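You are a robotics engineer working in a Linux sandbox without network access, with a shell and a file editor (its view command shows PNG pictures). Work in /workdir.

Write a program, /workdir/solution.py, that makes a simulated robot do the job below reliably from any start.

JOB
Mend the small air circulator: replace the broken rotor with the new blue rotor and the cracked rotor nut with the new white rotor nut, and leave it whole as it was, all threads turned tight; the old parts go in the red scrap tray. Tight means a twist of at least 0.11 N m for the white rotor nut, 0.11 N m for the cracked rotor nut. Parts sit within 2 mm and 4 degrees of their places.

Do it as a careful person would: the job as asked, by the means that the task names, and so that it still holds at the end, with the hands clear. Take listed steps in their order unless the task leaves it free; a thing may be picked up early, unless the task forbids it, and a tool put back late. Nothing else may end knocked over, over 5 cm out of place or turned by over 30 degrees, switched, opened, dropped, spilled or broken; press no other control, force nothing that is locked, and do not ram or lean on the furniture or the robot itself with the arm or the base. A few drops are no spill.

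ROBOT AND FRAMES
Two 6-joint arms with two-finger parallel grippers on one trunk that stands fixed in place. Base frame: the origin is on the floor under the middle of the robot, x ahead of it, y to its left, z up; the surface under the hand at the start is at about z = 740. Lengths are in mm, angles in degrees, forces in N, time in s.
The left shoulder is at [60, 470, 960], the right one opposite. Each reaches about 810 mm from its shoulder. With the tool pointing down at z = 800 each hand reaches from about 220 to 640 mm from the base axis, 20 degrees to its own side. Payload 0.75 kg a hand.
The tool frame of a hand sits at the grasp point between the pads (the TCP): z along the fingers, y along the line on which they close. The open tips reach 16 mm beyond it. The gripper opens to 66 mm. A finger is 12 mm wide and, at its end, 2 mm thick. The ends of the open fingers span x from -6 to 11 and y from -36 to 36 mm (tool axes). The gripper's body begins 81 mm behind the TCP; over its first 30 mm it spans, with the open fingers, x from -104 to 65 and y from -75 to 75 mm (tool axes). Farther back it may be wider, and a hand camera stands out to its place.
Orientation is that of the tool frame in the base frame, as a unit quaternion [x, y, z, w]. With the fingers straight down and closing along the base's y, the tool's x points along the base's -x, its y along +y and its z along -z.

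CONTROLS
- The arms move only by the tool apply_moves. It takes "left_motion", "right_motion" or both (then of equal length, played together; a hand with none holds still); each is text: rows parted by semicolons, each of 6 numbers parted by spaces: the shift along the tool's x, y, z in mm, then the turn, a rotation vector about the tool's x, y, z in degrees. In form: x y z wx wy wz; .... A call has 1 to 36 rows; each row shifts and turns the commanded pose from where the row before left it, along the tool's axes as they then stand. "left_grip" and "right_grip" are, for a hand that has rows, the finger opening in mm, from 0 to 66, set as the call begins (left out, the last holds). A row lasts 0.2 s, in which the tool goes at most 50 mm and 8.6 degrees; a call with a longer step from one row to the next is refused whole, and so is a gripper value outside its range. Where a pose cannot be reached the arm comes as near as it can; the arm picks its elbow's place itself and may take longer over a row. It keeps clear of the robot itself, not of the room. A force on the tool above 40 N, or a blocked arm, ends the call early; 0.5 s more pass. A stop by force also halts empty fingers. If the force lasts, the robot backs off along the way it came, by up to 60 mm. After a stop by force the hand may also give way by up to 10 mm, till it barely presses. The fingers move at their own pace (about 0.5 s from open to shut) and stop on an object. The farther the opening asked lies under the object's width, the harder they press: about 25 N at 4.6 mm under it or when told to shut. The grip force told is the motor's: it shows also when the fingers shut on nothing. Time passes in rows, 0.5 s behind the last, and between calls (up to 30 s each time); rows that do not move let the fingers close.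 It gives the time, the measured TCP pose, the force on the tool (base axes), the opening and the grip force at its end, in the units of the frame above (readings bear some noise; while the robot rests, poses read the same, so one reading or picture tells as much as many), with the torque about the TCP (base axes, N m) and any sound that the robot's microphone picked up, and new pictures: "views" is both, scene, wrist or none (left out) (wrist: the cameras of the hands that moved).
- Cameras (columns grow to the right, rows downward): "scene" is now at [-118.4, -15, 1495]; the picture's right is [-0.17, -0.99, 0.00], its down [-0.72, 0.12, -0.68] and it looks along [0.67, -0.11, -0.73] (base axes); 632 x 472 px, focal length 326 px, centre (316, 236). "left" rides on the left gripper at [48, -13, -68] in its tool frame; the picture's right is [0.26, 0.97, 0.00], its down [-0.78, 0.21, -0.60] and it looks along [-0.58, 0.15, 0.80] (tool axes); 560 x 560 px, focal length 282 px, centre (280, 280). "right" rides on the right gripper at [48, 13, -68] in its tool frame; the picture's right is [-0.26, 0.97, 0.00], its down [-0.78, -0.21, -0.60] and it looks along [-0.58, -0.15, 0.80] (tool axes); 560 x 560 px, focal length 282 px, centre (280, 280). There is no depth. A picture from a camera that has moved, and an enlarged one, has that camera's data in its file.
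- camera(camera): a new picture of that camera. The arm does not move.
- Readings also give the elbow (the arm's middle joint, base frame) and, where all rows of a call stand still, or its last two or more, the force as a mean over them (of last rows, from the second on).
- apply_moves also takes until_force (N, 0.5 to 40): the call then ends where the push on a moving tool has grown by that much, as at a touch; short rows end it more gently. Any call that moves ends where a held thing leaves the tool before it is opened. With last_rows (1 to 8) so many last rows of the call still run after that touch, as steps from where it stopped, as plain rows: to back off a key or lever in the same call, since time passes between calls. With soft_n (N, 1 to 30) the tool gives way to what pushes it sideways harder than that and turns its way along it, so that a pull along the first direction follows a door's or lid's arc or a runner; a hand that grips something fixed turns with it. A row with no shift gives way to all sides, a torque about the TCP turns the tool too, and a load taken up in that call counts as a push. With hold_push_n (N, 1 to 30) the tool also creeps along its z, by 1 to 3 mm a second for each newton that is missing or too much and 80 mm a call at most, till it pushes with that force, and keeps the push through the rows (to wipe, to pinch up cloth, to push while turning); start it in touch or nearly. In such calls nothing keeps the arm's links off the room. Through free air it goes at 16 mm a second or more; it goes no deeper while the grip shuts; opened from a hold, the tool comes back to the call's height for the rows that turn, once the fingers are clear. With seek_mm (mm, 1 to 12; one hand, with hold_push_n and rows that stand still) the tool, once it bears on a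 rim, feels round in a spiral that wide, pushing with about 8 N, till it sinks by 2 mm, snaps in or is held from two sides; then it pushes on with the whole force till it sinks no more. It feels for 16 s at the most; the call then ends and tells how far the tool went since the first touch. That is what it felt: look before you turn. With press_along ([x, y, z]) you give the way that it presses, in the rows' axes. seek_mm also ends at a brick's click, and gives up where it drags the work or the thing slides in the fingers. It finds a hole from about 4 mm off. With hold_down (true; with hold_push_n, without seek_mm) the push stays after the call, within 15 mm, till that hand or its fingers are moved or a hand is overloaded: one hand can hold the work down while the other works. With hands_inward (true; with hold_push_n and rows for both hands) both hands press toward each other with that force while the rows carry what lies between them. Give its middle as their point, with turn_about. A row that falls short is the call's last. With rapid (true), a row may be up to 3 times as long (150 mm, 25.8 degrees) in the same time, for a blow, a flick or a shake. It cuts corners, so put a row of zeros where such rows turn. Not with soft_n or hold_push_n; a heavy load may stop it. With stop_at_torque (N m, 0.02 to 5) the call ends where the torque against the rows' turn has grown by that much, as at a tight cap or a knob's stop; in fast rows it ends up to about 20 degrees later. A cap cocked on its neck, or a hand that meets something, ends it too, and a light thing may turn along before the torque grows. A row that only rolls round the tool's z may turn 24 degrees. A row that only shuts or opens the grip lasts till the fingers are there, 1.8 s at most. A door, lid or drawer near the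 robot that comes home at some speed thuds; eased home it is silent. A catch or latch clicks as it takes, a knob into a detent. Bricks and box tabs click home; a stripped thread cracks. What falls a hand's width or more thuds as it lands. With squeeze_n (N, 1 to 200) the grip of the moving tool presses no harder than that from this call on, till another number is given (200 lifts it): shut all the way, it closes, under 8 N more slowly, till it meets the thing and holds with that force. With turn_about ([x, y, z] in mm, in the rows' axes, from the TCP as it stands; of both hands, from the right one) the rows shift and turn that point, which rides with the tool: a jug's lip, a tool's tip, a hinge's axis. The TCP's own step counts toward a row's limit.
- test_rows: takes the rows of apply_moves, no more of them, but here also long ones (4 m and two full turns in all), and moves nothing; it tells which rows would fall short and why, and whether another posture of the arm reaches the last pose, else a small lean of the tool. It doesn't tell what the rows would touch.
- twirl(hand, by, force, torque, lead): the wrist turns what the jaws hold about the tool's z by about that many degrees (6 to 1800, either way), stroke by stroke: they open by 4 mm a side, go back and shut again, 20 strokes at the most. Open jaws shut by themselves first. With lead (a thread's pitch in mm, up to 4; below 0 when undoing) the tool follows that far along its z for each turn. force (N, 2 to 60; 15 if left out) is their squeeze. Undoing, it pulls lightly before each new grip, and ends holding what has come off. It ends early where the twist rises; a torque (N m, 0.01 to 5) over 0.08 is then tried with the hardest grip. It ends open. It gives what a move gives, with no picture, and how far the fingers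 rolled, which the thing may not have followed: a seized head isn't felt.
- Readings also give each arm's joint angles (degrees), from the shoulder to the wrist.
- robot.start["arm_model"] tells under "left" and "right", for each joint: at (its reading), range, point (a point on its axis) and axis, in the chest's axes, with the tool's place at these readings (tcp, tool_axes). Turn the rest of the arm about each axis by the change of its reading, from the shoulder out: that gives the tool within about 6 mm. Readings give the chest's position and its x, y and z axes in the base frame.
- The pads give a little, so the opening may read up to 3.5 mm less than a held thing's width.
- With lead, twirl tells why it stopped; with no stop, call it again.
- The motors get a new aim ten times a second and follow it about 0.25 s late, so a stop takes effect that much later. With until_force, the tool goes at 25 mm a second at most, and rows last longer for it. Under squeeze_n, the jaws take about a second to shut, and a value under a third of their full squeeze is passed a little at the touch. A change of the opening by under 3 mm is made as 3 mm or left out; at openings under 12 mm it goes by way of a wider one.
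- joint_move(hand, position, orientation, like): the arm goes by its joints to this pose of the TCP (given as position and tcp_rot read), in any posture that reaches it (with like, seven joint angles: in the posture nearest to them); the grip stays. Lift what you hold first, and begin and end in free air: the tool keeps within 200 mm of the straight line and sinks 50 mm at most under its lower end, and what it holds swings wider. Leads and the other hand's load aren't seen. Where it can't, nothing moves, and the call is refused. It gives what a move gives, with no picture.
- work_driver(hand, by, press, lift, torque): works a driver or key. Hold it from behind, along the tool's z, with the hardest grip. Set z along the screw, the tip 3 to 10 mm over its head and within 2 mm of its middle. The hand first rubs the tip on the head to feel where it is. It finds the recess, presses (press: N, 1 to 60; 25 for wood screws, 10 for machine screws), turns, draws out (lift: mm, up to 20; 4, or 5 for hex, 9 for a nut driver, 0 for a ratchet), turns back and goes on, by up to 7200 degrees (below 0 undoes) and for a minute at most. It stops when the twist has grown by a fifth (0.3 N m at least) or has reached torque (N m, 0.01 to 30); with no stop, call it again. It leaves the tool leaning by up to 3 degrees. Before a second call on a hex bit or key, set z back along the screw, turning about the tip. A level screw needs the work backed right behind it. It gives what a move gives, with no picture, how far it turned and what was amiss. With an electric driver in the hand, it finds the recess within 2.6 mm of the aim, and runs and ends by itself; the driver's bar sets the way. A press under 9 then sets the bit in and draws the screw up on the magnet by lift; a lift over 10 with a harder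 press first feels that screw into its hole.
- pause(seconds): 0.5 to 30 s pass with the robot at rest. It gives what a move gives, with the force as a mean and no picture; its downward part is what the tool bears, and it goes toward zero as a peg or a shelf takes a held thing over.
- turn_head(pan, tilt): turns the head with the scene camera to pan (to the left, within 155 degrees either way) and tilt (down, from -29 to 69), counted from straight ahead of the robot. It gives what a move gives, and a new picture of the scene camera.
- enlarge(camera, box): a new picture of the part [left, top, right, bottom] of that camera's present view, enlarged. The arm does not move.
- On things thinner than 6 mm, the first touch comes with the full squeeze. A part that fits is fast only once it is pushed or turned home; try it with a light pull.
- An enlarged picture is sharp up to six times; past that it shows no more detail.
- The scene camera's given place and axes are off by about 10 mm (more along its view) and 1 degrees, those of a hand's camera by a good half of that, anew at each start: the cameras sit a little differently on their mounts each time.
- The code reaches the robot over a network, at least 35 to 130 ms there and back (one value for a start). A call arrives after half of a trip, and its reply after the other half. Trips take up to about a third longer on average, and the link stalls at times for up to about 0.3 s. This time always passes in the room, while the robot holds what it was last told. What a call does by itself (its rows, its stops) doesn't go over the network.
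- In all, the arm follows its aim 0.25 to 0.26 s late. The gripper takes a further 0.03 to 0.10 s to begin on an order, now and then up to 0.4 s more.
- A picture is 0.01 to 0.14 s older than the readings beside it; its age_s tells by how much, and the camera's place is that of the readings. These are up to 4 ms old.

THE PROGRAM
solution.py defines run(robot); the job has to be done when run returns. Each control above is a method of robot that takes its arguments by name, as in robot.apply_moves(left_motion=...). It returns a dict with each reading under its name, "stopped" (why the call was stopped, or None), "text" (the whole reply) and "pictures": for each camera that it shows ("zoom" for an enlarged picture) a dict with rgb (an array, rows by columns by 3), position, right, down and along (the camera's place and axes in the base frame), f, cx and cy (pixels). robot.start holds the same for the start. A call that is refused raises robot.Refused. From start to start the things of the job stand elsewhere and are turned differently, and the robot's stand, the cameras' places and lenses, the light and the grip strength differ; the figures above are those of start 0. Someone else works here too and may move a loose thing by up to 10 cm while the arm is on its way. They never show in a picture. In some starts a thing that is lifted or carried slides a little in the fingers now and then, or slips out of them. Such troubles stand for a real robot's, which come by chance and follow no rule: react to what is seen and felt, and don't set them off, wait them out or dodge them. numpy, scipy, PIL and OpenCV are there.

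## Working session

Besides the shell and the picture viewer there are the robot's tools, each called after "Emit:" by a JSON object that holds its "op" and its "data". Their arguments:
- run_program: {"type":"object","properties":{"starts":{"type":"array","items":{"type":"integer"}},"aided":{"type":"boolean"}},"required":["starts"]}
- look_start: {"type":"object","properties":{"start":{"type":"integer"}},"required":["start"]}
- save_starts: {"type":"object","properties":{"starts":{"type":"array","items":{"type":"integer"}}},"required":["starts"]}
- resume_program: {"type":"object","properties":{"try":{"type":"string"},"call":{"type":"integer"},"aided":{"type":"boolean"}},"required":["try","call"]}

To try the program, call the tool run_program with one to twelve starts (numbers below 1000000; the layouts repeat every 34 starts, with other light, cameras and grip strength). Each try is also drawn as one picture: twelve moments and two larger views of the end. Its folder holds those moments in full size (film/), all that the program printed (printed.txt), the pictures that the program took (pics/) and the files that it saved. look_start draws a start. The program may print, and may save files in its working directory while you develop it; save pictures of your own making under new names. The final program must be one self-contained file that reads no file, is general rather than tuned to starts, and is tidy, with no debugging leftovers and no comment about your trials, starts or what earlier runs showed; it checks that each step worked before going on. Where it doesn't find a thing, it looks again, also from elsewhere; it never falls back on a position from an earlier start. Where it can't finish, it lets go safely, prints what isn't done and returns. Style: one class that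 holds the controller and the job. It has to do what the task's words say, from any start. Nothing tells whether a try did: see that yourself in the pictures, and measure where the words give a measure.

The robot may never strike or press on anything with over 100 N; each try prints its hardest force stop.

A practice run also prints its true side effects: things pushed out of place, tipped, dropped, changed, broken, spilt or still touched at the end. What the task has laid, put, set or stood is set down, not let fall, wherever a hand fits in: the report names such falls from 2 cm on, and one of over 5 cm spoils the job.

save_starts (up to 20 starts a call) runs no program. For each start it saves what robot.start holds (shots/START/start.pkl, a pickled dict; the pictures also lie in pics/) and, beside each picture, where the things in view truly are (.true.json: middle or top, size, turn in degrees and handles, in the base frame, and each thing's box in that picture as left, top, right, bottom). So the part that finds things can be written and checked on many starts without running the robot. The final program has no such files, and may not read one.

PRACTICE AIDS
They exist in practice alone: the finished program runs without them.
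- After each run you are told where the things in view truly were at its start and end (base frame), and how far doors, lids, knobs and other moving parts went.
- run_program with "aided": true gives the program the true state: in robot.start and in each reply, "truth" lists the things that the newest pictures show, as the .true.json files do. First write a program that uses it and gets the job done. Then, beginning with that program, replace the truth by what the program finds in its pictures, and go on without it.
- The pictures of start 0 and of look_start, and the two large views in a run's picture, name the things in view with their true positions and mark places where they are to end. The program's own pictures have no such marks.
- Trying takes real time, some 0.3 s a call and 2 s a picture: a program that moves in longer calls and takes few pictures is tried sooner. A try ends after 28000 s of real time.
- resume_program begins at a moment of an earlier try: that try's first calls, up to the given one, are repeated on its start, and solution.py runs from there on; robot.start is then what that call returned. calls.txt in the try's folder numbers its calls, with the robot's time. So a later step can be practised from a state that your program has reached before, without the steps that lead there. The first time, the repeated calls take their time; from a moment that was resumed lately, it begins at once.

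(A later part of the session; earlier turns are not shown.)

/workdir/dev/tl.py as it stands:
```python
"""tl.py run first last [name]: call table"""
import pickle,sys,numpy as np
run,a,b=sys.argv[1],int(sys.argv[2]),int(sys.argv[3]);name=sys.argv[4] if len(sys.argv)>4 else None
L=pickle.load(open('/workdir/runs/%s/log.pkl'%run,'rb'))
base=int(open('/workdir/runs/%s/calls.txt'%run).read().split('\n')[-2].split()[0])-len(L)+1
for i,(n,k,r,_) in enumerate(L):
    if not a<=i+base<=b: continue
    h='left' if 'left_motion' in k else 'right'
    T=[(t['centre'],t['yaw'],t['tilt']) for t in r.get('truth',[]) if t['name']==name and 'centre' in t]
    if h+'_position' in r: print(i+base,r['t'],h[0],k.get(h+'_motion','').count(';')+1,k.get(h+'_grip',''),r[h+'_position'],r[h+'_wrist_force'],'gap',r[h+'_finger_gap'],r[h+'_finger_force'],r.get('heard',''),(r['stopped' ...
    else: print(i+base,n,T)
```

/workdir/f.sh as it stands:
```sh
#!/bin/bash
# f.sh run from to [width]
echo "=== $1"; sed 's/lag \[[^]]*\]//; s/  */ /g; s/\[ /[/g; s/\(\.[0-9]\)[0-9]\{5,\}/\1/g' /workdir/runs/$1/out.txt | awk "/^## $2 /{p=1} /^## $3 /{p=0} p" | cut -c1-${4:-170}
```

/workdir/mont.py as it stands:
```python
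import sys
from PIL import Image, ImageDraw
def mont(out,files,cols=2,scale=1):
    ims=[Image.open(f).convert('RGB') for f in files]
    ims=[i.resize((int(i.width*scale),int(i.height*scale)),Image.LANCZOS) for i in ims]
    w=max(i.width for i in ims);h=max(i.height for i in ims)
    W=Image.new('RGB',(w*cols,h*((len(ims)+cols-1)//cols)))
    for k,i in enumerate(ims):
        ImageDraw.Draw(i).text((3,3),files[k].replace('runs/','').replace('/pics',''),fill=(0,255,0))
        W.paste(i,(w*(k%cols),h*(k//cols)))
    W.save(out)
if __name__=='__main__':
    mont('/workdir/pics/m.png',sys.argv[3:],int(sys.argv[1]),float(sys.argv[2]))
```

View /workdir/pics/m.png

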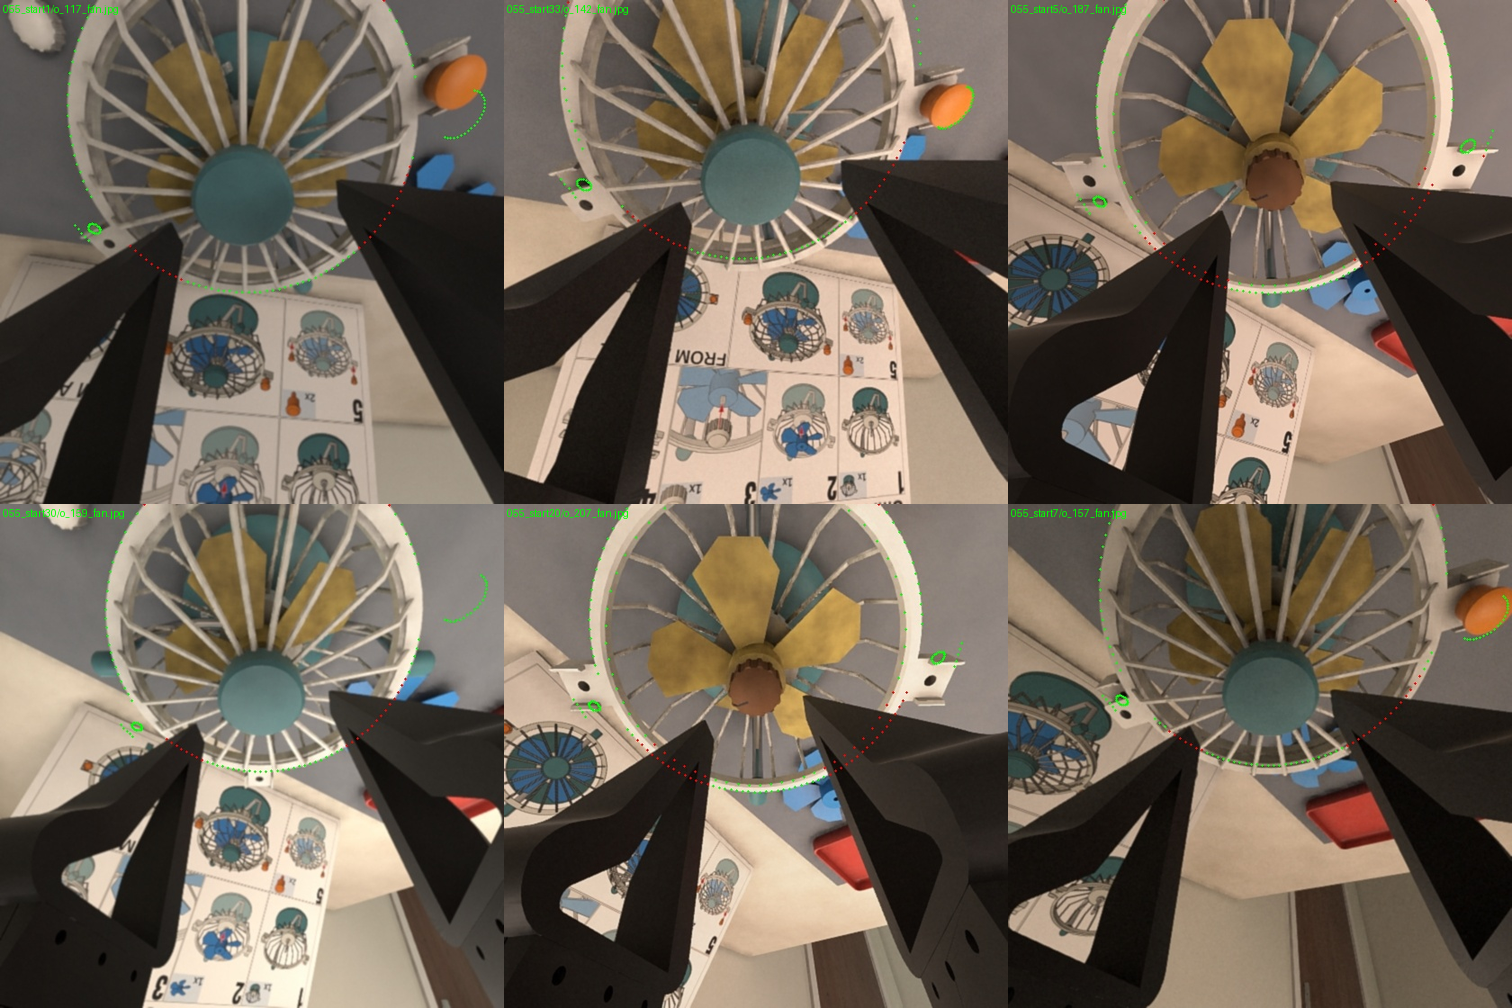

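```bash
cd /workdir && ./f.sh 053_start30 0 2 | head -40; ./f.sh 053_start8 0 1 | head -30;  ./f.sh 053_start20 0 1 | head -30; ./f.sh 053_start20 7 9 | head -30; ./f.sh 053_start2 0 1 | head; ./f.sh 053_start2 7 9 | head -20
```

```text
=== 053_start30
## 0 drawing the fan into easy reach
 49 loc fan h106 s0.99 o0 [0.2 0.1 -0.1] y-0.0 t0.1 T [0, 0, 0] y0 t0
 49 loc fan h106 s0.99 o0 [0.2 0.1 -0.1] y-0.0 t0.1 T [0, 0, 0] y0 t0
 49 approach right guard hd 14 lean 12
 52 loc fan h87 s0.93 o0 [-0.2 -0.3 -0.1] y0.0 t0.0 T [0, 0, 0] y0 t0
 53 loc guard h35 s1.00 o0 [-0.2 -0.1 93.5] y0.0 t0.0 T [0, 0, 94] y0 t0
 shut 58 pt [-0.7 -0.3 132.5] F [0.7 1.4 1.1] Mz 0.02 gap 40.3
 tw 59 28 p0.0 [-35.9 1.9 45.6] Mz -0.11 j6 -0.63 
 65 loc fan h98 s0.99 o1 [-25.6 17.8 0.2] y29.9 t0.2 T [-26, 18, 0] y30 t0
 65 loc fan h98 s0.99 o1 [-25.6 17.8 0.2] y29.9 t0.2 T [-26, 18, 0] y30 t0
 65 approach right guard hd 29 lean 8
 68 loc fan h98 s0.99 o2 [-25.7 18.2 0. ] y29.8 t0.4 T [-26, 18, 0] y30 t0
 69 loc guard h36 s1.00 o0 [-25.6 17.2 93.8] y29.8 t0.0 T [-25, 18, 94] y30 t0
 shut 72 pt [-26.7 16.8 131.9] F [-2.7 -1.5 0.1] Mz -0.06 gap 40.7
 tw 73 -2 p0.0 [-14.1 -12. 44.4] Mz -0.16 j6 -0.34 
 79 loc fan h99 s0.98 o0 [-26.3 17.9 -0. ] y30.2 t0.1 T [-26, 18, 0] y30 t0
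 79 loc fan h99 s0.98 o1 [-26.3 17.9 -0.1] y30.2 t0.1 T [-26, 18, 0] y30 t0
 79 approach right guard hd 29 lean 8
 82 loc fan h99 s0.98 o1 [-25.8 18.1 -0.1] y30.1 t0.3 T [-26, 18, 0] y30 t0
 83 loc guard h36 s1.00 o0 [-25.6 17.7 93.8] y30.1 t0.0 T [-26, 18, 94] y30 t0
 shut 86 pt [-26.4 17.8 132.4] F [6.6 3.6 1.7] Mz 0.01 gap 40.7
 tw 87 -2 p0.0 [-12.8 -12.1 45. ] Mz -0.07 j6 -0.47 
 93 loc fan h98 s0.93 o1 [-26.8 16.8 -0.2] y29.3 t0.2 T [-26, 17, 0] y29 t0
 93 loc fan h98 s0.93 o1 [-26.8 16.8 -0.2] y29.3 t0.2 T [-26, 17, 0] y29 t0
 93 approach right guard hd 29 lean 8
 96 loc fan h97 s0.97 o2 [-26.9 16.8 0. ] y29.5 t0.5 T [-26, 17, 0] y29 t0
 97 loc guard h36 s1.00 o0 [-26.3 16.5 94. ] y29.5 t0.0 T [-26, 16, 94] y29 t0
 shut 103 pt [-25.8 16.4 134.4] F [-5.2 -2.5 0.4] Mz 0.15 gap 40.3
 tw 104 -1 p0.0 [-9. -8.8 44.9] Mz -0.19 j6 -0.26 
 SETBACK 106 []
While drawing the fan into easy reach: the fan doesn't slide to its place.
 112 loc fan h105 s0.97 o0 [-27.8 17. -0. ] y29.8 t0.2 T [-27, 17, 0] y30 t0
 112 loc fan h104 s0.96 o1 [-27.7 17. -0. ] y29.8 t0.2 T [-27, 17, 0] y30 t0
 112 approach right guard hd 30 lean 8
 115 loc fan h99 s0.97 o1 [-27.7 16.9 -0. ] y30.0 t0.3 T [-27, 17, 0] y30 t0
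 116 loc guard h36 s1.00 o0 [-27.6 17.2 93.7] y30.0 t0.0 T [-27, 17, 94] y30 t0
 shut 120 pt [-26.4 18. 134.1] F [-0.5 -1.2 0.5] Mz 0.01 gap 40.7
 tw 121 1 p0.0 [-9.5 -6.4 45.3] Mz -0.11 j6 -0.58 
 127 loc fan h120 s0.98 o0 [-27.3 17.3 -0.1] y30.5 t0.2 T [-27, 17, 0] y30 t0
=== 053_start8
## 0 drawing the fan into easy reach
 49 loc fan h106 s0.99 o0 [-0.2 -0.1 0.2] y0.0 t0.1 T [0, 0, 0] y0 t0
 49 loc fan h106 s0.99 o0 [-0.2 -0.1 0.2] y0.0 t0.1 T [0, 0, 0] y0 t0
 49 approach right guard hd 19 lean 0
 52 loc fan h87 s0.99 o0 [0.1 0.1 -0.2] y0.1 t0.0 T [0, 0, 0] y0 t0
 53 loc guard h37 s0.97 o0 [0.1 0.2 94. ] y0.1 t0.0 T [0, 0, 94] y0 t0
 shut 56 pt [-2. -0.9 132. ] F [-6.5 -6. -0.6] Mz 0.00 gap 40.7
 tw 57 39 p0.0 [-12.6 -20.9 38.3] Mz -0.03 j6 -0.08 
 STOP 58 apply_moves stopped in row 1 (right hand): the held thing left the tool; the commanded pose is now the measured one
 63 loc fan h78 s0.92 o1 [-0.7 -0.4 0.7] y38.4 t0.1 T [-1, -2, 0] y-2 t0
 63 loc fan h79 s0.77 o1 [-0.8 -0.3 0.7] y50.9 t0.1 T [-1, -2, 0] y-2 t0
 63 approach right guard hd 45 lean 0
 66 loc fan h59 s0.61 o0 [-1.3 -0.9 -0.5] y50.9 t0.0 T [-1, -2, 0] y-2 t0
 67 loc guard h38 s0.97 o0 [-1.4 -1. 93.9] y50.9 t0.0 T [-1, -1, 94] y-2 t0
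 shut 71 pt [-1.1 -0.6 132.3] F [1. 1.4 0. ] Mz 0.04 gap 40.7
 tw 72 -12 p0.0 [-4. -15.2 41.6] Mz 0.19 j6 0.75 
 78 loc fan h68 s0.75 o0 [1.7 -12.2 -0.3] y38.6 t0.0 T [2, -13, 0] y-14 t0
 78 loc fan h67 s0.73 o0 [1.7 -12.2 -0.3] y36.4 t0.0 T [2, -13, 0] y-14 t0
 78 approach right guard hd 38 lean 0
 81 NOLOC fan h54 s0.53 o0 [1.7 -12.3 -0.2] y36.4 t0.0 T [2, -13, 0] y-14 t0
 SETBACK 81 []
While drawing the fan into easy reach: the fan isn't seen where it should be.
 84 loc fan h54 s0.56 o0 [1.8 -12.7 -0.2] y36.4 t0.1 T [2, -13, 0] y-14 t0
 84 loc fan h55 s0.59 o0 [1.8 -12.7 -0.2] y33.4 t0.0 T [2, -13, 0] y-14 t0
== dump s01 call 84 t 142.3
=== 053_start20
## 0 drawing the fan into easy reach
 49 loc fan h109 s1.00 o0 [-0.2 -0.2 -0. ] y-0.0 t0.1 T [0, 0, 0] y0 t0
 49 loc fan h109 s1.00 o0 [-0.2 -0.2 -0. ] y-0.0 t0.1 T [0, 0, 0] y0 t0
 49 approach right guard hd 22 lean 4
 52 loc fan h83 s0.99 o0 [0.2 0.1 -0.1] y0.0 t0.1 T [0, 0, 0] y0 t0
 53 loc guard h38 s1.00 o0 [0.1 0.2 94.3] y0.0 t0.0 T [0, 0, 94] y0 t0
 shut 57 pt [1.8 1.5 136.3] F [-0.3 -1.1 1.4] Mz 0.03 gap 40.6
 tw 58 43 p0.0 [-0.4 -1.4 41.2] Mz -0.49 j6 -1.09 
 64 loc fan h57 s0.56 o0 [0.1 -0.6 -0. ] y42.6 t0.0 T [0, -1, 0] y4 t0
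 64 loc fan h89 s1.00 o8 [0.1 -0.8 0.1] y3.6 t0.1 T [0, -1, 0] y4 t0
 64 approach right guard hd 24 lean 4
 67 loc fan h84 s0.99 o1 [-0. -1. 0.2] y3.5 t0.2 T [0, -1, 0] y4 t0
 68 loc guard h37 s1.00 o0 [-0.1 -0.7 94.2] y3.5 t0.0 T [0, -1, 94] y4 t0
 shut 73 pt [-0.4 -1.6 131. ] F [0.8 -0.3 0.7] Mz -0.11 gap 40.8
 tw 74 40 p0.0 [-4.6 -6.3 36.6] Mz -0.54 j6 -1.44 
 80 loc fan h62 s0.58 o0 [-2.7 -3.4 -0. ] y42.2 t0.0 T [-3, -3, 0] y9 t0
 80 loc fan h85 s0.92 o1 [-2.6 -3.2 -0.2] y9.5 t0.2 T [-3, -3, 0] y9 t0
 80 approach right guard hd 26 lean 4
 83 loc fan h81 s0.98 o1 [-2.4 -2.9 -0.2] y9.4 t0.3 T [-3, -3, 0] y9 t0
 84 loc guard h37 s1.00 o0 [-2.6 -3.3 94.2] y9.4 t0.0 T [-2, -3, 94] y9 t0
 shut 88 pt [-3.9 -3.8 133. ] F [-5.3 -5.1 -0.4] Mz 0.02 gap 40.3
 tw 89 34 p0.0 [0.8 -1.6 38.6] Mz -0.63 j6 -1.50 
 95 loc fan h60 s0.58 o0 [-0.8 -3.7 -0.2] y42.0 t0.0 T [-1, -3, 0] y22 t0
 95 loc fan h89 s1.00 o0 [-0.8 -3.6 -0.3] y22.0 t0.1 T [-1, -3, 0] y22 t0
 95 approach right guard hd 33 lean 4
 98 loc fan h88 s0.99 o0 [-1.2 -3.7 0.2] y22.1 t0.1 T [-1, -3, 0] y22 t0
 99 loc guard h38 s1.00 o0 [-1.4 -3.9 94.4] y22.1 t0.0 T [-1, -4, 94] y22 t0
 shut 103 pt [-2. -3. 132.9] F [0.5 1.9 -0.2] Mz -0.02 gap 40.3
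 tw 104 21 p0.0 [0.7 -1.9 38.5] Mz -0.77 j6 -1.78 
=== 053_start20
## 7 putting the fan back in its place
 548 loc fan h82 s1.00 o2 [0.1 -6.8 0.1] y42.1 t0.4 T [1, -7, 0] y42 t0
 548 loc fan h82 s1.00 o2 [0.1 -6.8 0.1] y42.1 t0.4 T [1, -7, 0] y42 t0
 548 approach right guard hd 65 lean 4
 552 loc fan h82 s0.99 o0 [0.8 -6.7 0.1] y42.2 t0.1 T [1, -7, 0] y42 t0
 553 loc guard h37 s0.97 o0 [0.8 -6.7 94.2] y42.2 t0.0 T [0, -7, 94] y42 t0
 shut 557 pt [-0.1 -9.4 130.9] F [3.4 2.9 0. ] Mz -0.05 gap 40.8
 tw 558 -42 p0.0 [-10.2 8.4 36.2] Mz 0.77 j6 1.70 
 564 loc fan h62 s0.60 o0 [-8.1 3.3 -0.2] y2.6 t0.1 T [-8, 3, 0] y17 t0
 564 loc fan h78 s0.91 o1 [-7.7 3.1 -0.6] y17.0 t0.3 T [-8, 3, 0] y17 t0
 564 approach right guard hd 52 lean 4
 567 loc fan h73 s0.84 o0 [-8. 3.2 0.1] y17.0 t0.2 T [-8, 3, 0] y17 t0
 568 loc guard h37 s1.00 o0 [-8. 3.3 94.1] y17.0 t0.0 T [-8, 4, 94] y17 t0
 shut 572 pt [-8. 3.8 131.3] F [1.6 3.3 1.3] Mz -0.04 gap 40.3
 tw 573 -17 p0.0 [3.9 -0.7 37. ] Mz 0.69 j6 1.48 
 579 loc fan h95 s0.92 o6 [-4.3 3. -0.1] y4.3 t0.4 T [-4, 3, 0] y4 t0
 579 loc fan h95 s0.92 o3 [-4.3 3.1 -0.1] y4.4 t0.5 T [-4, 3, 0] y4 t0
== dump s08 call 579 t 655.8
guard pin [-11, 95, 93] y-6 t0 [2, -89, 93] y-7 t0 | guard [-4, 3, 94] y4 t0 | fan 
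real time 1178 cpu 20
=== 053_start2
## 0 drawing the fan into easy reach
 49 loc fan h103 s1.00 o0 [-0.2 -0.3 -0.2] y0.0 t0.1 T [0, 0, 0] y0 t0
 49 loc fan h103 s1.00 o0 [-0.2 -0.3 -0.2] y0.0 t0.1 T [0, 0, 0] y0 t0
 49 approach right guard hd 17 lean 0
 52 loc fan h83 s1.00 o0 [-0.1 -0.2 -0.2] y0.0 t0.0 T [0, 0, 0] y0 t0
 53 loc guard h38 s0.95 o0 [-0.1 -0.2 93.8] y0.0 t0.0 T [0, 0, 94] y0 t0
 shut 56 pt [0.2 -0.6 132.2] F [-2.4 -1.4 0. ] Mz -0.05 gap 40.4
 tw 57 35 p0.0 [1.1 -0.7 38.1] Mz -0.81 j6 -1.97 
 63 loc fan h86 s0.98 o6 [0.3 -1.7 -0.4] y29.1 t0.1 T [0, -2, 0] y29 t0
=== 053_start2
## 7 putting the fan back in its place
 347 loc fan h74 s1.00 o1 [0.9 -1.6 -0.3] y29.4 t0.3 T [1, -2, 0] y29 t0
 347 loc fan h74 s1.00 o1 [1. -1.6 -0.3] y29.4 t0.3 T [1, -2, 0] y29 t0
 347 approach right guard hd 49 lean 0
 350 loc fan h86 s1.00 o1 [0.9 -1.7 -0.4] y29.3 t0.2 T [1, -2, 0] y29 t0
 351 loc guard h36 s0.92 o1 [0.8 -2.1 93.7] y29.3 t0.0 T [1, -2, 94] y29 t0
 shut 356 pt [1.6 -1.4 131.4] F [1.1 1.2 1.5] Mz 0.02 gap 40.8
 tw 357 -29 p0.0 [-1.5 3.6 37.6] Mz 0.6 j6 1.75 
 363 loc fan h58 s0.69 o0 [-2.5 0.6 -0.5] y1.2 t0.0 T [-2, 0, 0] y9 t0
 363 loc fan h73 s0.89 o1 [-2.2 0.2 -0.9] y8.7 t0.1 T [-2, 0, 0] y9 t0
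 363 approach right guard hd 39 lean 0
 367 loc fan h83 s1.00 o1 [-2.4 0.5 -0.2] y8.7 t0.2 T [-2, 0, 0] y9 t0
 368 loc guard h38 s0.95 o1 [-2.7 1.2 93.7] y8.7 t0.0 T [-3, 1, 94] y9 t0
 shut 371 pt [-3.1 -0. 131.6] F [-2.6 -0.8 0.2] Mz 0.02 gap 40.4
 tw 372 -9 p0.0 [0.3 0.6 37.8] Mz 0.73 j6 1.92 
 378 loc fan h91 s1.00 o4 [-1.9 2.6 -0.1] y2.1 t0.6 T [-1, 3, 0] y2 t0
 378 loc fan h91 s1.00 o4 [-1.9 2.6 -0.1] y2.1 t0.6 T [-1, 3, 0] y2 t0
== dump s08 call 378 t 440.8
guard pin [-4, 94, 93] y-7 t0 [1, -89, 93] y8 t0 | guard [-2, 2, 94] y2 t0 | fan [-1, 3, 0] y2 t0
```

```bash
cd /workdir && ./f.sh 055_start7 4 5 | head -60; ./f.sh 055_start7 9 10 | head -50
```

```text
=== 055_start7
## 4 unscrewing the cracked nut
 235 loc fan h117 s0.84 o0 [3.5 1.5 -0.1] y73.4 t0.0 T [4, 1, 0] y73 t0
 235 loc fan h117 s0.84 o0 [3.5 1.5 -0.1] y73.4 t0.0 T [4, 1, 0] y73 t0
 235 approach right cracked rotor nut hd 47 lean 5 roll -14
 238 loc fan h83 s0.88 o0 [3.9 1.3 -0.1] y73.4 t0.1 T [4, 1, 0] y73 t0
 239 loc cracked rotor nut h59 s0.89 o2 [2.9 1.1 101. ] y73.4 t0.0 T [4, 1, 100] y73 t0
 tw 243 30 p0.0 [1.2 1.4 7.3] Mz -0.24 j6 -0.55 
 249 NOLOC fan h67 s0.54 o0 [3.7 1.4 -0. ] y87.6 t0.1 T [4, 1, 0] y74 t0
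 249 loc fan h81 s0.64 o1 [3.5 1.5 -0. ] y80.9 t0.1 T [4, 1, 0] y74 t0
 249 approach right cracked rotor nut hd 47 lean 5 roll -135
 253 loc fan h101 s0.72 o2 [3.8 1.1 -0.1] y79.0 t0.1 T [4, 1, 0] y74 t0
 254 loc cracked rotor nut h59 s0.88 o1 [4. 2. 100.8] y79.0 t0.0 T [4, 1, 100] y86 t0
 tw 261 271 p0.0 [2.5 -0.3 8.2] Mz -0.09 j6 -0.65 
 265 loc fan h71 s0.72 o2 [3.4 1. -0.4] y80.5 t0.2 T [4, 1, 0] y74 t0
 tw 271 270 p0.8 [-0.5 -0. 9.1] Mz -0.1 j6 -0.15 
 275 loc fan h67 s0.69 o1 [3.6 1. -0.1] y80.5 t0.2 T [4, 1, 0] y74 t0
 tw 282 270 p1.5 [-1.1 -4.9 6.4] Mz -0.1 j6 -0.85 
 286 loc fan h59 s0.64 o2 [4.3 -4.1 -0.1] y79.7 t0.4 T [4, -4, 0] y69 t0
 tw 291 270 p2.2 [-0.3 -1.3 8.2] Mz -0.08 j6 -0.65 
 295 loc fan h58 s0.60 o1 [4.6 -6.3 0.1] y79.7 t0.3 T [5, -5, 0] y68 t0
 tw 301 270 p3.0 [-0. 0.6 10.7] Mz -0.09 j6 -0.95 
 305 loc fan h79 s0.73 o2 [4.4 -5.2 -0.2] y78.2 t0.2 T [5, -5, 0] y68 t0
 tw 311 270 p3.8 [-0.9 -1.4 7.1] Mz -0.09 j6 -0.55 
 315 loc fan h67 s0.68 o2 [4.7 -6.8 -0.1] y77.0 t0.3 T [5, -6, 0] y67 t0
 tw 322 270 p4.5 [-0.5 -2.4 9.5] Mz -0.1 j6 -0.65 
 326 loc fan h61 s0.64 o1 [5.4 -8.9 -0.1] y76.6 t0.3 T [5, -9, 0] y65 t0
 tw 333 270 p5.2 [-0.4 -0.4 12.1] Mz -0.07 j6 -0.55 
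 337 loc fan h73 s0.70 o1 [5.1 -8.8 -0. ] y75.2 t0.1 T [5, -9, 0] y65 t0
 tw 340 269 p6.0 [-0.5 -0.6 11.6] Mz -0.05 j6 -0.85 
 344 loc fan h70 s0.69 o0 [4.9 -9.1 -0.1] y75.2 t0.2 T [5, -9, 0] y65 t0
 tw 351 270 p6.1 [-0.5 -0.3 10.9] Mz -0.03 j6 -0.85 
 357 loc fan h75 s0.77 o1 [4.9 -9.5 0. ] y75.0 t0.2 T [5, -9, 0] y65 t0
 STOP 363 apply_moves stopped in row 9 (right hand): the held thing left the tool; the commanded pose is now the measured one
 SETBACK 363 []
While unscrewing the cracked nut: the hand was stopped at the cracked rotor nut.
 368 loc fan h65 s0.60 o0 [7.6 -11. 0.1] y75.1 t0.1 T [8, -11, 0] y68 t0
 368 loc fan h85 s0.79 o0 [7.6 -11.1 0.1] y67.8 t0.0 T [8, -11, 0] y68 t0
 368 approach right cracked rotor nut hd 46 lean 4 roll -135
 372 loc fan h116 s0.85 o0 [7.4 -11.3 0.1] y67.8 t0.1 T [8, -11, 0] y68 t0
 373 loc cracked rotor nut h56 s0.84 o1 [7.6 -10.3 107. ] y67.8 t0.0 T [8, -11, 106] y176 t0
 SETBACK 378 []
While unscrewing the cracked nut: the fingers met something on the way to the cracked rotor nut.
 385 loc fan h111 s0.83 o0 [7.8 -11.1 -0.1] y67.8 t0.0 T [8, -11, 0] y68 t0
 385 loc fan h111 s0.83 o0 [7.8 -11.1 -0.1] y67.8 t0.0 T [8, -11, 0] y68 t0
 385 approach right cracked rotor nut hd 46 lean 4 roll -135
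 389 loc fan h115 s0.83 o0 [7.7 -11.7 0.2] y67.8 t0.1 T [8, -11, 0] y68 t0
 390 loc cracked rotor nut h56 s0.84 o1 [7.9 -10.6 106.9] y67.8 t0.0 T [8, -11, 106] y176 t0
 tw 396 272 p6.1 [-2. -1.4 10.3] Mz -0.08 j6 -0.45 
 398 loc fan h92 s0.89 o0 [7.8 -11.3 0. ] y67.8 t0.1 T [7, -11, 0] y68 t0
== dump s05 call 399 t 521.4
=== 055_start7
## 9 screwing the white nut tight
 599 loc fan h77 s0.59 o0 [6.8 -10.7 -0. ] y67.5 t0.0 T [7, -11, 0] y64 t0
 599 loc fan h110 s0.83 o0 [6.9 -10.7 -0.1] y64.2 t0.0 T [7, -11, 0] y64 t0
 599 approach right white rotor nut hd 46 lean 4 roll 135
 602 loc fan h106 s0.90 o0 [6.6 -10.8 0. ] y64.2 t0.1 T [7, -11, 0] y64 t0
 603 loc white rotor nut h53 s0.80 o2 [7.7 -11.2 107.2] y64.2 t0.0 T [7, -11, 106] y173 t0
 tw 610 -269 p6.1 [-1.2 1.9 5.3] Mz 0.1 j6 0.95 
 614 loc fan h80 s0.80 o1 [6.5 -11. 0. ] y64.3 t0.2 T [7, -11, 0] y64 t0
 tw 621 -270 p5.3 [-0.2 0.8 8.8] Mz 0.07 j6 0.75 
 625 loc fan h84 s0.82 o0 [6.7 -10.9 -0.1] y64.3 t0.1 T [7, -11, 0] y64 t0
 tw 632 -269 p4.6 [-2.2 -0.3 5.3] Mz 0.1 j6 0.75 
 636 loc fan h84 s0.82 o2 [5.3 -11.1 0.4] y65.4 t0.3 T [6, -11, 0] y65 t0
 tw 643 -269 p3.8 [-1. 0.5 8.5] Mz 0.12 j6 0.15 
 647 loc fan h82 s0.81 o1 [4.9 -11.1 0.1] y65.8 t0.3 T [5, -11, 0] y65 t0
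 tw 650 -269 p3.1 [-0.4 1.2 9.3] Mz 0.06 j6 0.65 
 654 loc fan h86 s0.81 o1 [5. -11.2 -0.1] y65.6 t0.1 T [5, -11, 0] y65 t0
 tw 661 -269 p2.3 [-0.5 1.2 12.8] Mz 0.08 j6 0.45 
 665 loc fan h90 s0.86 o1 [5. -11.1 -0.3] y65.7 t0.3 T [5, -11, 0] y65 t0
 tw 672 -269 p1.6 [-0.5 1.9 5.8] Mz 0.07 j6 0.15 
 676 loc fan h82 s0.84 o1 [5. -11.4 -0.1] y65.9 t0.2 T [5, -11, 0] y65 t0
0.08 0.11 0.08 0.10 0.09 0.07 0.09 0.10 0.09 0.07 0.10 0.12 0.13 0.08 0.11 0.08 0.09 0.06 0.12 0.09 0.17 tw 704 -4 p0.3 [-1.6 0.6 8. ] Mz 0.22 j6 0.45 
 tw 705 -4 p0.3 [-1.5 0.7 8. ] Mz 0.22 j6 0.55 
 tw 706 -4 p0.2 [-1.5 0.7 8. ] Mz 0.25 j6 0.35 
 tw 707 -4 p0.2 [-1.6 0.5 8. ] Mz 0.27 j6 0.55 
 tw 708 -4 p0.2 [-1.4 0.6 7.9] Mz 0.3 j6 0.75 
 712 loc fan h83 s0.84 o1 [4.4 -11.6 0.2] y65.5 t0.2 T [5, -11, 0] y65 t0
 tw 719 -2 p0.2 [-0.4 0.2 11.1] Mz 0.22 j6 0.55 
 tw 720 -4 p0.2 [-0.5 0.3 11. ] Mz 0.34 j6 0.75 
== dump s10 call 722 t 915.3
```

```bash
cd /workdir && ./f.sh 055_start9 11 12 230 | head -64; python3 dev/tl.py 055_start4 90 715 'guard pin' | awk '{s=$0; sub(/.*\[\(/,"",s)} /camera|enlarge/{print}' | python3 -c "
import sys,re
last=None
for l in sys.stdin:
    m=re.findall(r'\(\[(\d+)\.0, (-\d+)\.0, (\d+)\.0\], (-?\d+)\.0, (\d+)',l)
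    m=[x for x in m if int(x[1])<-440]
    if m and m!=last: print(l.split()[0],m); last=m
"; grep -n '^##\|dump' runs/055_start4/out.txt | cut -c1-60 | paste - - 
```

```text
=== 055_start9
## 11 fitting the second guard pin
 602 approach right guard pin hd 25 lean 0 roll 0
 606 loc guard pin h37 s1.00 o1 [-130.1 -185.2 1.5] y25.5 t0.0 T [-130, -185, 1] y25 t0
 613 lower [-129.4 -184.6 23.4] to 14.3/4: 20.8/1.3 18.4/2.6 16.7/2.8 16.2/12.3 [-128.8 -184.4]
 shut 614 pt [-128.1 -184.5 16.3] F [-4.1 -2.2 13.4] Mz 0.02 gap 12.6
 615 creep [-128.8 -184.4 21.2] 0 err [-1.1 -0.5 -0.3] Fz -3.3
 620 hold guard pin h19 s1.00 o3 d [-0.3 3.7 0. ] [-1.2 0. -6.6] [2.1 91.3 126.7] y0.5 t3.5 T [3, 91, 126] y11 t4
 621 loc fan h23 s0.66 o1 [-2.1 0.8 0.1] y-1.7 t0.0 T [0, 0, 0] y0 t0
 settle [-1.2 0.1 -1.1] 7 [1.7 0.7 0.1] [-0.1 -0.4 -0.1] fr [30 55 55 10 7 25]
 633 lower [0.7 92.6 106.2] to 102.6/3: 105.5/0.3 105.0/0.1 103.5/1.2 102.5/1.2 [-1.2 91.8]
 639 lower [-1.2 91.8 102.5] to 94.6/3: 102.4/-0.8 102.2/1.4 102.1/1.6 102.0/4.0 101.9/4.3 101.9/9.0 [0.7 94.4]
 640 creep [1.5 95.2 107.6] 0 err [0.5 -0.4 -1.8] Fz -1.5
 settle [0.6 0.6 -1.8] 3 [-0.6 -1.3 0.4] [0.1 0.1 0.4] fr [30 55 55 10 10 25]
 651 lower [1.6 94.5 108.9] to 102.6/3: 107.3/1.2 106.1/0.7 105.7/1.3 104.2/1.5 103.5/1.7 103.5/1.4 103.5/3.4 103.5/5.2 [1.7 96.8]
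 654 lower [1.7 96.8 103.5] to 94.6/3: 103.5/1.9 103.4/2.4 103.4/5.6 [3. 98.]
 655 creep [3.6 98.6 107.6] 0 err [-0.2 0.1 -3.2] Fz -1.1
 settle [3.7 5.1 -3.2] 5 [-0.5 -0.3 -1.7] [-0.5 -0.3 -0.8] fr [33 55 55 10 16 25]
 670 lower [-0.8 93.2 106.8] to 102.6/3: 106.8/-0.6 106.5/0.6 106.6/1.4 103.5/1.9 103.5/2.5 103.5/2.0 103.5/3.5 103.5/3.1 103.5/4.0 103.4/5.5 [-1.6 93.8]
 675 lower [-1.6 93.8 103.4] to 94.6/3: 103.5/-0.3 103.6/1.5 102.6/0.7 102.4/2.4 102.0/6.9 [0.4 94.8]
 676 creep [1.2 95.6 107.6] 0 err [-0.3 0.1 -1.1] Fz -3.2
 settle [-1.5 2.8 -1.1] 2 [-0.7 -0.6 0.1] [-0. 0.2 1.2] fr [34 55 55 10 20 25]
 685 lower [2.2 93. 107.9] to 102.6/3: 107.8/-0.1 107.9/1.6 107.1/2.1 103.7/1.1 103.6/1.3 103.6/0.1 102.6/1.8 [1.9 93.7]
 688 lower [1.9 93.7 102.6] to 94.6/3: 102.3/1.0 102.1/2.1 101.8/5.2 [2.6 94.4]
 689 creep [3.4 95.3 107.6] 0 err [-0. -0.9 -2.6] Fz -2.1
 settle [2.8 2.5 -2.6] 3 [-1.5 -0.1 -0. ] [-0.1 -0.2 0.2] fr [33 55 55 10 30 25]
 697 lower [0.7 91.8 108.5] to 102.6/3: 108.4/1.2 106.1/1.8 106.0/1.2 104.6/1.4 102.6/1.4 [0.3 91.6]
 698 lower [0.3 91.6 102.6] to 94.6/3: 102.1/6.5 [1.7 93.1]
 699 creep [2.5 93.9 107.6] 0 err [1.1 0.2 1.3] Fz -1.4
 settle [3.2 -0.4 1.3] 8 [0.1 0.5 -0.2] [0.5 0.3 0. ] fr [38 55 55 10 24 25]
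 716 lower [0.9 94.9 108.4] to 102.6/3: 108.2/-0.3 108.2/1.3 106.8/1.3 106.7/-0.7 104.0/1.5 103.5/2.0 103.5/3.0 103.5/3.5 103.0/4.2 [-1.2 93.4]
 722 lower [-1.2 93.4 103. ] to 94.6/3: 103.6/-0.2 103.5/0.9 103.6/1.0 102.0/3.9 102.0/4.4 101.9/6.3 [0.2 94.2]
 723 creep [1. 95. 107.6] 0 err [-0.4 -1.4 -1.7] Fz -3.1
 settle [-1.4 2.1 -1.7] 4 [-0.1 1.1 -0.1] [-0.1 -0.2 -0. ] fr [32 55 55 10 7 25]
 733 lower [2. 91.3 107.7] to 102.6/3: 107.8/0.7 107.1/1.6 106.8/1.5 104.9/0.9 104.1/0.6 103.2/1.9 [0.7 89.9]
 737 lower [0.7 89.9 103.2] to 94.6/3: 103.3/1.3 103.4/1.1 103.3/1.2 103.2/4.7 [1.7 90.5]
 738 creep [2.3 91.1 107.6] 0 err [0.2 -0.7 -0.4] Fz -1.0
 SETBACK 738 []
While fitting the second guard pin: the guard pin doesn't go into its place.
 743 hold guard pin h19 s1.00 o0 d [0.1 -0.2 -0. ] [0. 0. -0.2] [0.6 93.4 122.3] y-1.1 t0.6 T [0, 93, 122] y9 t0
 744 loc fan h33 s0.92 o1 [-0.2 1.3 0.2] y-0.3 t0.1 T [0, 0, 0] y-1 t0
 settle [-0.7 0.6 3.6] 8 [1. 1.6 -0.2] [-0.5 0.3 0.1] fr [27 55 55 10 22 25]
 754 lower [0.2 93.9 106.8] to 102.8/3: 102.8/-0.5 [-1. 92.6]
 756 lower [-1. 92.6 102.8] to 94.8/3: 102.2/4.3 102.1/5.8 [-0.1 93.3]
 757 creep [0.6 94.1 107.8] 0 err [-1.4 -1.5 -5.3] Fz -2.1
 settle [-2.2 -0.8 -5.3] 8 [0.3 -1.3 0.1] [-0.7 0.7 -0.1] fr [29 55 55 10 7 25]
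 772 lower [0.8 94.2 108.1] to 102.8/3: 108.0/0.3 108.0/1.0 107.5/1.0 105.6/0.8 104.3/1.1 103.4/4.6 103.5/4.7 [-1.7 92.4]
 778 lower [-1.7 92.4 103.5] to 94.8/3: 103.6/0.5 103.6/0.8 102.9/1.9 102.4/2.7 102.3/3.4 102.2/4.5 [-0.8 92.5]
 779 creep [-0.1 93.3 107.8] 0 err [-0.5 -1.1 -1.6] Fz -2.8
 settle [-2. -0.6 -1.6] 8 [1.2 1.5 -0.1] [-1.4 -1. -0.1] fr [34 55 55 10 7 25]
 796 lower [0.2 91.9 109. ] to 102.8/3: 108.6/1.0 108.5/1.3 108.1/1.3 104.2/1.5 104.1/1.9 103.7/1.8 103.7/2.2 103.7/3.4 103.7/4.7 [-2.4 88.1]
 800 lower [-2.4 88.1 103.7] to 94.8/3: 103.7/1.3 103.8/1.3 103.7/3.5 103.7/5.8 [-2.3 88.2]
 801 creep [-1.7 88.8 107.8] 0 err [-1.2 -1.3 -3.3] Fz -2.9
 settle [-4.7 -5.6 -3.3] 8 [0.5 -2.5 0.4] [-0.4 -0.4 -0.1] fr [28 55 55 10 18 25]
 815 lower [1.4 92.7 107.9] to 102.8/3: 107.8/0.8 106.9/0.6 106.2/1.9 103.6/1.7 103.5/1.0 102.5/1.7 [-0.6 92.6]
 STOP 818 apply_moves stopped in row 1 (right hand): the force on the tool passed its limit at 61 N (the readings are from after the
 820 lower [-0.6 92.6 102.5] to 94.8/3: 102.5/1.7 102.5/0.8 104.7/3.3 104.4/1.0 104.0/3.7 [-1.8 100.9]
 821 creep [-1.3 101.4 107.8] 0 err [2.2 3. 13.8] Fz -1.5
 settle [-1.3 10.1 13.8] 8 [1.1 1.4 8.7] [1.5 1.9 8.8] fr [29 55 55 10 43 25]
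 841 lower [3.7 96.3 116.6] to 102.8/3: 116.8/0.5 116.8/-0.6 116.7/0.2 116.7/1.0 115.1/0.7 113.7/1.3 110.2/0.5 109.4/1.5 104.3/-0.7 104.3/0.1 104.2/1.0 103.9/2.5 [2.8 95.3]
 845 lower [2.8 95.3 103.9] to 94.8/3: 105.7/-1.9 106.6/-0.1 105.0/0.1 104.5/3.3 [7.4 100.2]
 846 creep [7.8 100.6 107.8] 0 err [0.5 0.6 1.1] Fz -2.6
 settle [9.2 7.8 1.1] 7 [0.7 0.3 0.1] [0.2 0.1 -0.1] fr [33 55 55 10 19 25]
 857 lower [-0.7 93.5 107.7] to 102.8/3: 107.6/0.1 105.3/1.5 104.0/-0.1 102.9/1.6 [-1.5 93.1]
101 [('461', '-532', '756', '-45', '81')]
608 [('462', '-532', '756', '-45', '81')]
1:## 0 finding the fan and the parts	5:== dump s01 call 60 t 114.2
6:## 1 drawing the first guard pin	20:== dump s02 call 97 t 163.4
21:## 2 drawing the second guard pin	45:== dump s03 call 159 t 229.9
46:## 3 lifting off the guard	52:== dump s04 call 179 t 258.0
53:## 4 unscrewing the cracked nut	85:== dump s05 call 299 t 421.6
86:## 5 putting the cracked nut in the tray	93:== dump s06 call 331 t 476.7
94:## 6 putting the broken rotor in the tray	105:== dump s07 call 371 t 543.0
106:## 7 fitting the blue rotor	119:== dump s08 call 420 t 611.7
120:## 8 setting the white nut on the shaft	137:== dump s09 call 477 t 670.0
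138:## 9 screwing the white nut tight	165:== dump s10 call 600 t 835.9
166:## 10 fitting the guard	179:== dump s11 call 646 t 896.4
180:## 11 fitting the second guard pin	196:== dump s12 call 710 t 960.7
197:## 12 fitting the first guard pin	
```

```bash
cd /workdir && ./f.sh 055_start4 1 2 230; python3 dev/tl.py 055_start4 84 102 'guard pin' | cut -c1-200; ./f.sh 055_start9 2 3 200 | head -20; ./f.sh 055_start8 11 12 200 | head -30; python3 mont.py 3 0.8 runs/055_start9/o_620*jpg runs/055_start9/o_621*jpg runs/055_start9/o_744*jpg
```

```text
=== 055_start4
## 1 drawing the first guard pin
 60 approach right guard pin hd 0 lean 0 roll 0
 64 loc fan h33 s1.00 o0 [0.4 0.1 -0. ] y0.3 t0.0 T [0, 0, 0] y0 t0
 65 loc guard pin h37 s1.00 o1 [0.7 -91.8 93.8] y0.3 t0.0 T [0, -92, 93] y0 t0
 77 lower [0.6 -90.7 115.8] to 106.8/8: 113.0/0.2 111.5/1.2 109.0/1.3 108.9/3.8 109.2/4.5 109.1/7.0 109.1/9.8 [1.8 -90.5]
 SOUND 78 pop
 shut 78 pt [2.3 -92.1 108.9] F [-3.5 -1.3 8.3] Mz 0.05 gap 15.0
 79 creep [1.8 -90.5 114.1] 0 err [0.2 -1.5 -2.7] Fz -0.8
 80 creep [1.8 -90.5 114.1] -2 err [0. -1. -1.4] Fz -1.9
 85 hold guard pin h22 s0.88 o0 d [0.2 0.5 0. ] [0.2 0. 2.1] [-131. -245.2 24.5] y-1.7 t0.6 T [-131, -245, 25] y-2 t1
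 86 loc pin holder h40 s1.00 o0 [-130.1 -245. 0.2] y-0.0 t0.0 T 
 settle [-1.9 1.3 2.8] 2 [1. 0.8 0.8] [-0.2 0.3 -0.4] fr [36 55 55 10 7 25]
 92 lower [-127.8 -244.8 16.1] to 10.7/3: 13.6/1.8 11.5/1.8 10.1/0.9 [-128.9 -244.9]
 95 lower [-128.9 -244.9 10.1] to 2.7/3: 7.6/1.8 4.9/2.7 2.0/1.5 [-129.3 -244.7]
== dump s02 call 97 t 163.4
84 152.2 r 9  [392.6, -480.4, 800.7] [0.2, -0.2, 1.8] gap 15.0 25.2   [([520.0, -143.0, 854.0], -90.0, 0), ([389.0, -480.0, 786.0], -92.0, 1)]
85 enlarge [([520.0, -143.0, 854.0], -90.0, 0), ([389.0, -480.0, 786.0], -92.0, 1)]
86 enlarge [([520.0, -143.0, 854.0], -90.0, 0), ([389.0, -480.0, 786.0], -92.0, 1)]
87 153.8 r 2  [393.4, -479.3, 794.6] [0.6, 1.2, 2.0] gap 15.0 25.2   [([520.0, -143.0, 854.0], -90.0, 0), ([390.0, -479.0, 780.0], -92.0, 1)]
88 154.6 r 1  [395.9, -479.8, 792.6] [-1.5, -0.1, 1.2] gap 15.0 24.9   [([520.0, -143.0, 854.0], -90.0, 0), ([393.0, -480.0, 778.0], -92.0, 1)]
89 155.4 r 1  [395.3, -480.3, 792.2] [-1.1, 0.2, -0.6] gap 15.0 24.1   [([520.0, -143.0, 854.0], -90.0, 0), ([392.0, -480.0, 778.0], -92.0, 1)]
90 156.2 r 1  [395.1, -480.2, 789.7] [-0.3, -0.7, 1.8] gap 15.0 24.9   [([520.0, -143.0, 854.0], -90.0, 0), ([392.0, -480.0, 776.0], -93.0, 1)]
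91 157.3 r 1  [394.8, -480.3, 787.7] [-0.9, 0.1, 1.8] gap 15.0 25.0   [([520.0, -143.0, 854.0], -90.0, 0), ([391.0, -480.0, 773.0], -93.0, 1)]
92 158.1 r 1  [394.4, -480.4, 786.2] [-2.3, -0.2, 0.9] gap 15.0 25.0   [([520.0, -143.0, 854.0], -90.0, 0), ([391.0, -480.0, 772.0], -93.0, 1)]
93 158.9 r 1  [394.1, -480.1, 783.7] [-2.9, -0.9, 1.8] gap 15.0 25.0   [([520.0, -143.0, 854.0], -90.0, 0), ([390.0, -480.0, 770.0], -92.0, 1)]
94 159.7 r 1  [394.3, -480.4, 781.0] [-2.3, 0.0, 2.7] gap 15.0 24.9   [([520.0, -143.0, 854.0], -90.0, 0), ([390.0, -480.0, 767.0], -92.0, 1)]
95 160.6 r 1  [394.1, -480.3, 778.1] [-2.9, -0.5, 1.5] gap 15.0 24.8   [([520.0, -143.0, 854.0], -90.0, 0), ([391.0, -480.0, 764.0], -92.0, 1)]
96 162.0 r 1 28.6 [394.0, -480.7, 777.9] [-0.6, -1.2, 0.9] gap 29.0 0.1   [([520.0, -143.0, 854.0], -90.0, 0), ([395.0, -480.0, 763.0], 150.0, 1)]
97 163.4 r 4  [398.1, -480.3, 796.5] [1.8, -0.1, -3.4] gap 29.0 0.1   [([520.0, -143.0, 854.0], -90.0, 0), ([461.0, -532.0, 756.0], -45.0, 81)]
98 165.9 r 9  [399.8, -482.2, 927.1] [0.5, -0.4, -2.6] gap 29.0 0.1   [([520.0, -143.0, 854.0], -90.0, 0), ([461.0, -532.0, 756.0], -45.0, 81)]
99 166.7 r 1  [399.8, -482.2, 927.4] [1.2, 0.0, -1.8] gap 29.0 0.1   [([520.0, -143.0, 854.0], -90.0, 0), ([461.0, -532.0, 756.0], -45.0, 81)]
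100 169.9 r 13  [520.6, -236.7, 924.8] [-7.0, -4.4, -0.2] gap 29.0 0.1   [([520.0, -143.0, 854.0], -90.0, 0), ([461.0, -532.0, 756.0], -45.0, 81)]
101 camera [([520.0, -143.0, 854.0], -90.0, 0), ([461.0, -532.0, 756.0], -45.0, 81)]
102 171.1 r 1  [521.2, -236.3, 925.3] [-6.6, -3.2, -1.1] gap 29.0 0.1   [([520.0, -143.0, 854.0], -90.0, 0), ([461.0, -532.0, 756.0], -45.0, 81)]
=== 055_start9
## 2 drawing the second guard pin
 95 approach right guard pin hd 0 lean 0 roll 0
 100 loc fan h54 s0.95 o0 [0. 0.1 -0. ] y0.2 t0.1 T [0, 0, 0] y0 t0
 101 loc guard pin h38 s1.00 o0 [-0.1 92.3 93.2] y0.2 t0.0 T [0, 92, 93] y0 t0
 111 lower [0.3 93.3 113.9] to 104.9/8: 114.1/2.2 111.9/1.2 110.8/2.2 109.5/3.9 109.4/5.7 109.3/9.1 109.3/9.4 [4.6 94.4]
 SOUND 112 pop
 shut 112 pt [5.2 94.1 108.9] F [-5.6 -7.2 10.4] Mz -0.02 gap 14.1
 113 creep [4.6 94.4 114.3] 0 err [0.2 -1.3 -4.3] Fz -1.2
 114 creep [4.6 94.4 114.3] -2 err [0.2 -1.4 -3.6] Fz -4.0
 115 creep [4.6 94.4 114.3] -4 err [0.7 -1.1 -2.8] Fz -3.0
 116 creep [4.6 94.4 114.3] -6 err [0.4 -1.3 -2. ] Fz -3.2
 121 hold guard pin h17 s0.85 o0 d [0.3 0.7 -0. ] [-0.7 -0.2 1.1] [-131.5 -185.5 25.1] y24.7 t1.1 T [-132, -186, 25] y25 t2
 122 loc pin holder h33 s1.00 o0 [-129.8 -184.8 0.1] y0.0 t0.0 T 
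 settle [-3.4 -1.1 2.2] 8 [0.7 -1.1 0. ] [0.4 -0.1 0. ] fr [28 55 55 10 11 25]
 134 lower [-127. -183.8 15.5] to 10.6/3: 13.3/0.8 11.3/5.1 10.8/3.5 [-131.3 -185.7]
 138 lower [-131.3 -185.7 10.8] to 2.6/3: 8.1/2.1 5.6/2.3 3.5/1.7 1.6/3.8 [-130.5 -185.2]
== dump s03 call 140 t 201.2
=== 055_start8
## 11 fitting the second guard pin
 651 approach right guard pin hd 28 lean 0 roll 0
 655 loc guard pin h38 s1.00 o0 [-130.4 -184.6 1.5] y28.1 t0.0 T [-130, -185, 1] y27 t0
 662 lower [-129.5 -185.3 21.7] to 13.0/4: 19.5/1.3 17.3/2.6 16.4/7.9 16.2/13.0 [-129.2 -184.9]
 STOP 663 apply_moves stopped in row 1 (right hand): the force on the tool passed its limit at 40 N (the readings are from after the
 shut 663 pt [-129.7 -184.3 17.5] F [-1.6 -1. 0.9] Mz -0.02 gap 14.3
 664 creep [-129.2 -184.9 21.2] 0 err [1.5 1.1 1.1] Fz -4.5
 670 hold guard pin h25 s0.96 o1 d [-0.2 7.2 0. ] [2.2 0. 0.5] [-47.5 68.9 118.7] y32.0 t7.0 T [-47, 69, 117] y30 t8
 671 loc fan h36 s0.92 o2 [3.5 -6.1 0.9] y31.7 t0.2 T [3, -8, 0] y32 t0
 settle [-1.1 -0.5 -2.1] 1 [0.3 -0.3 -1. ] fr [36 55 55 10 7 25]
 678 lower [-43.9 72.2 107.6] to 103.6/3: 107.8/-0.2 107.7/1.5 105.9/1.7 104.2/2.2 102.8/1.5 [-44.3 72.1]
 682 lower [-44.3 72.1 102.8] to 95.6/3: 102.0/-0.1 99.2/-0.7 99.3/1.7 98.9/2.7 [-43.8 71.5]
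 683 creep [-42.6 72.9 108.6] 0 err [0. 0.4 -0.4] Fz -2.1
 settle [2.2 0.1 -0.4] 1 [-0. 0.4 0.2] fr [35 55 55 10 12 25]
 689 lower [-44.9 73.5 108.4] to 103.6/3: 108.2/-0.1 108.2/0.8 106.7/0.3 105.3/0.7 102.9/1.4 [-45.5 72.9]
 695 lower [-45.5 72.9 102.9] to 95.6/3: 102.6/0.9 102.6/1.2 102.7/3.7 97.9/1.2 97.9/3.2 97.6/5.0 [-44. 72.6]
 701 loc fan h48 s0.81 o1 [3.1 -6.1 -0.2] y31.1 t0.2 T [3, -8, 0] y32 t0
 702 loc guard pin h38 s1.00 o1 [-44.5 71.7 93.6] y31.1 t0.0 T [-45, 71, 94] y35 t0
 709 lower [-44.7 71.6 123.2] to 114.6/8: 122.0/2.2 120.5/1.4 119.0/3.5 118.7/10.0 [-44.2 72.4]
 SOUND 712 snap
 713 lower [-44.2 72.4 118.7] to 114.6/16: 118.7/8.7 118.9/8.5 118.1/10.6 117.9/17.6 [-44.1 72.6]
== dump s12 call 715 t 990.8
```

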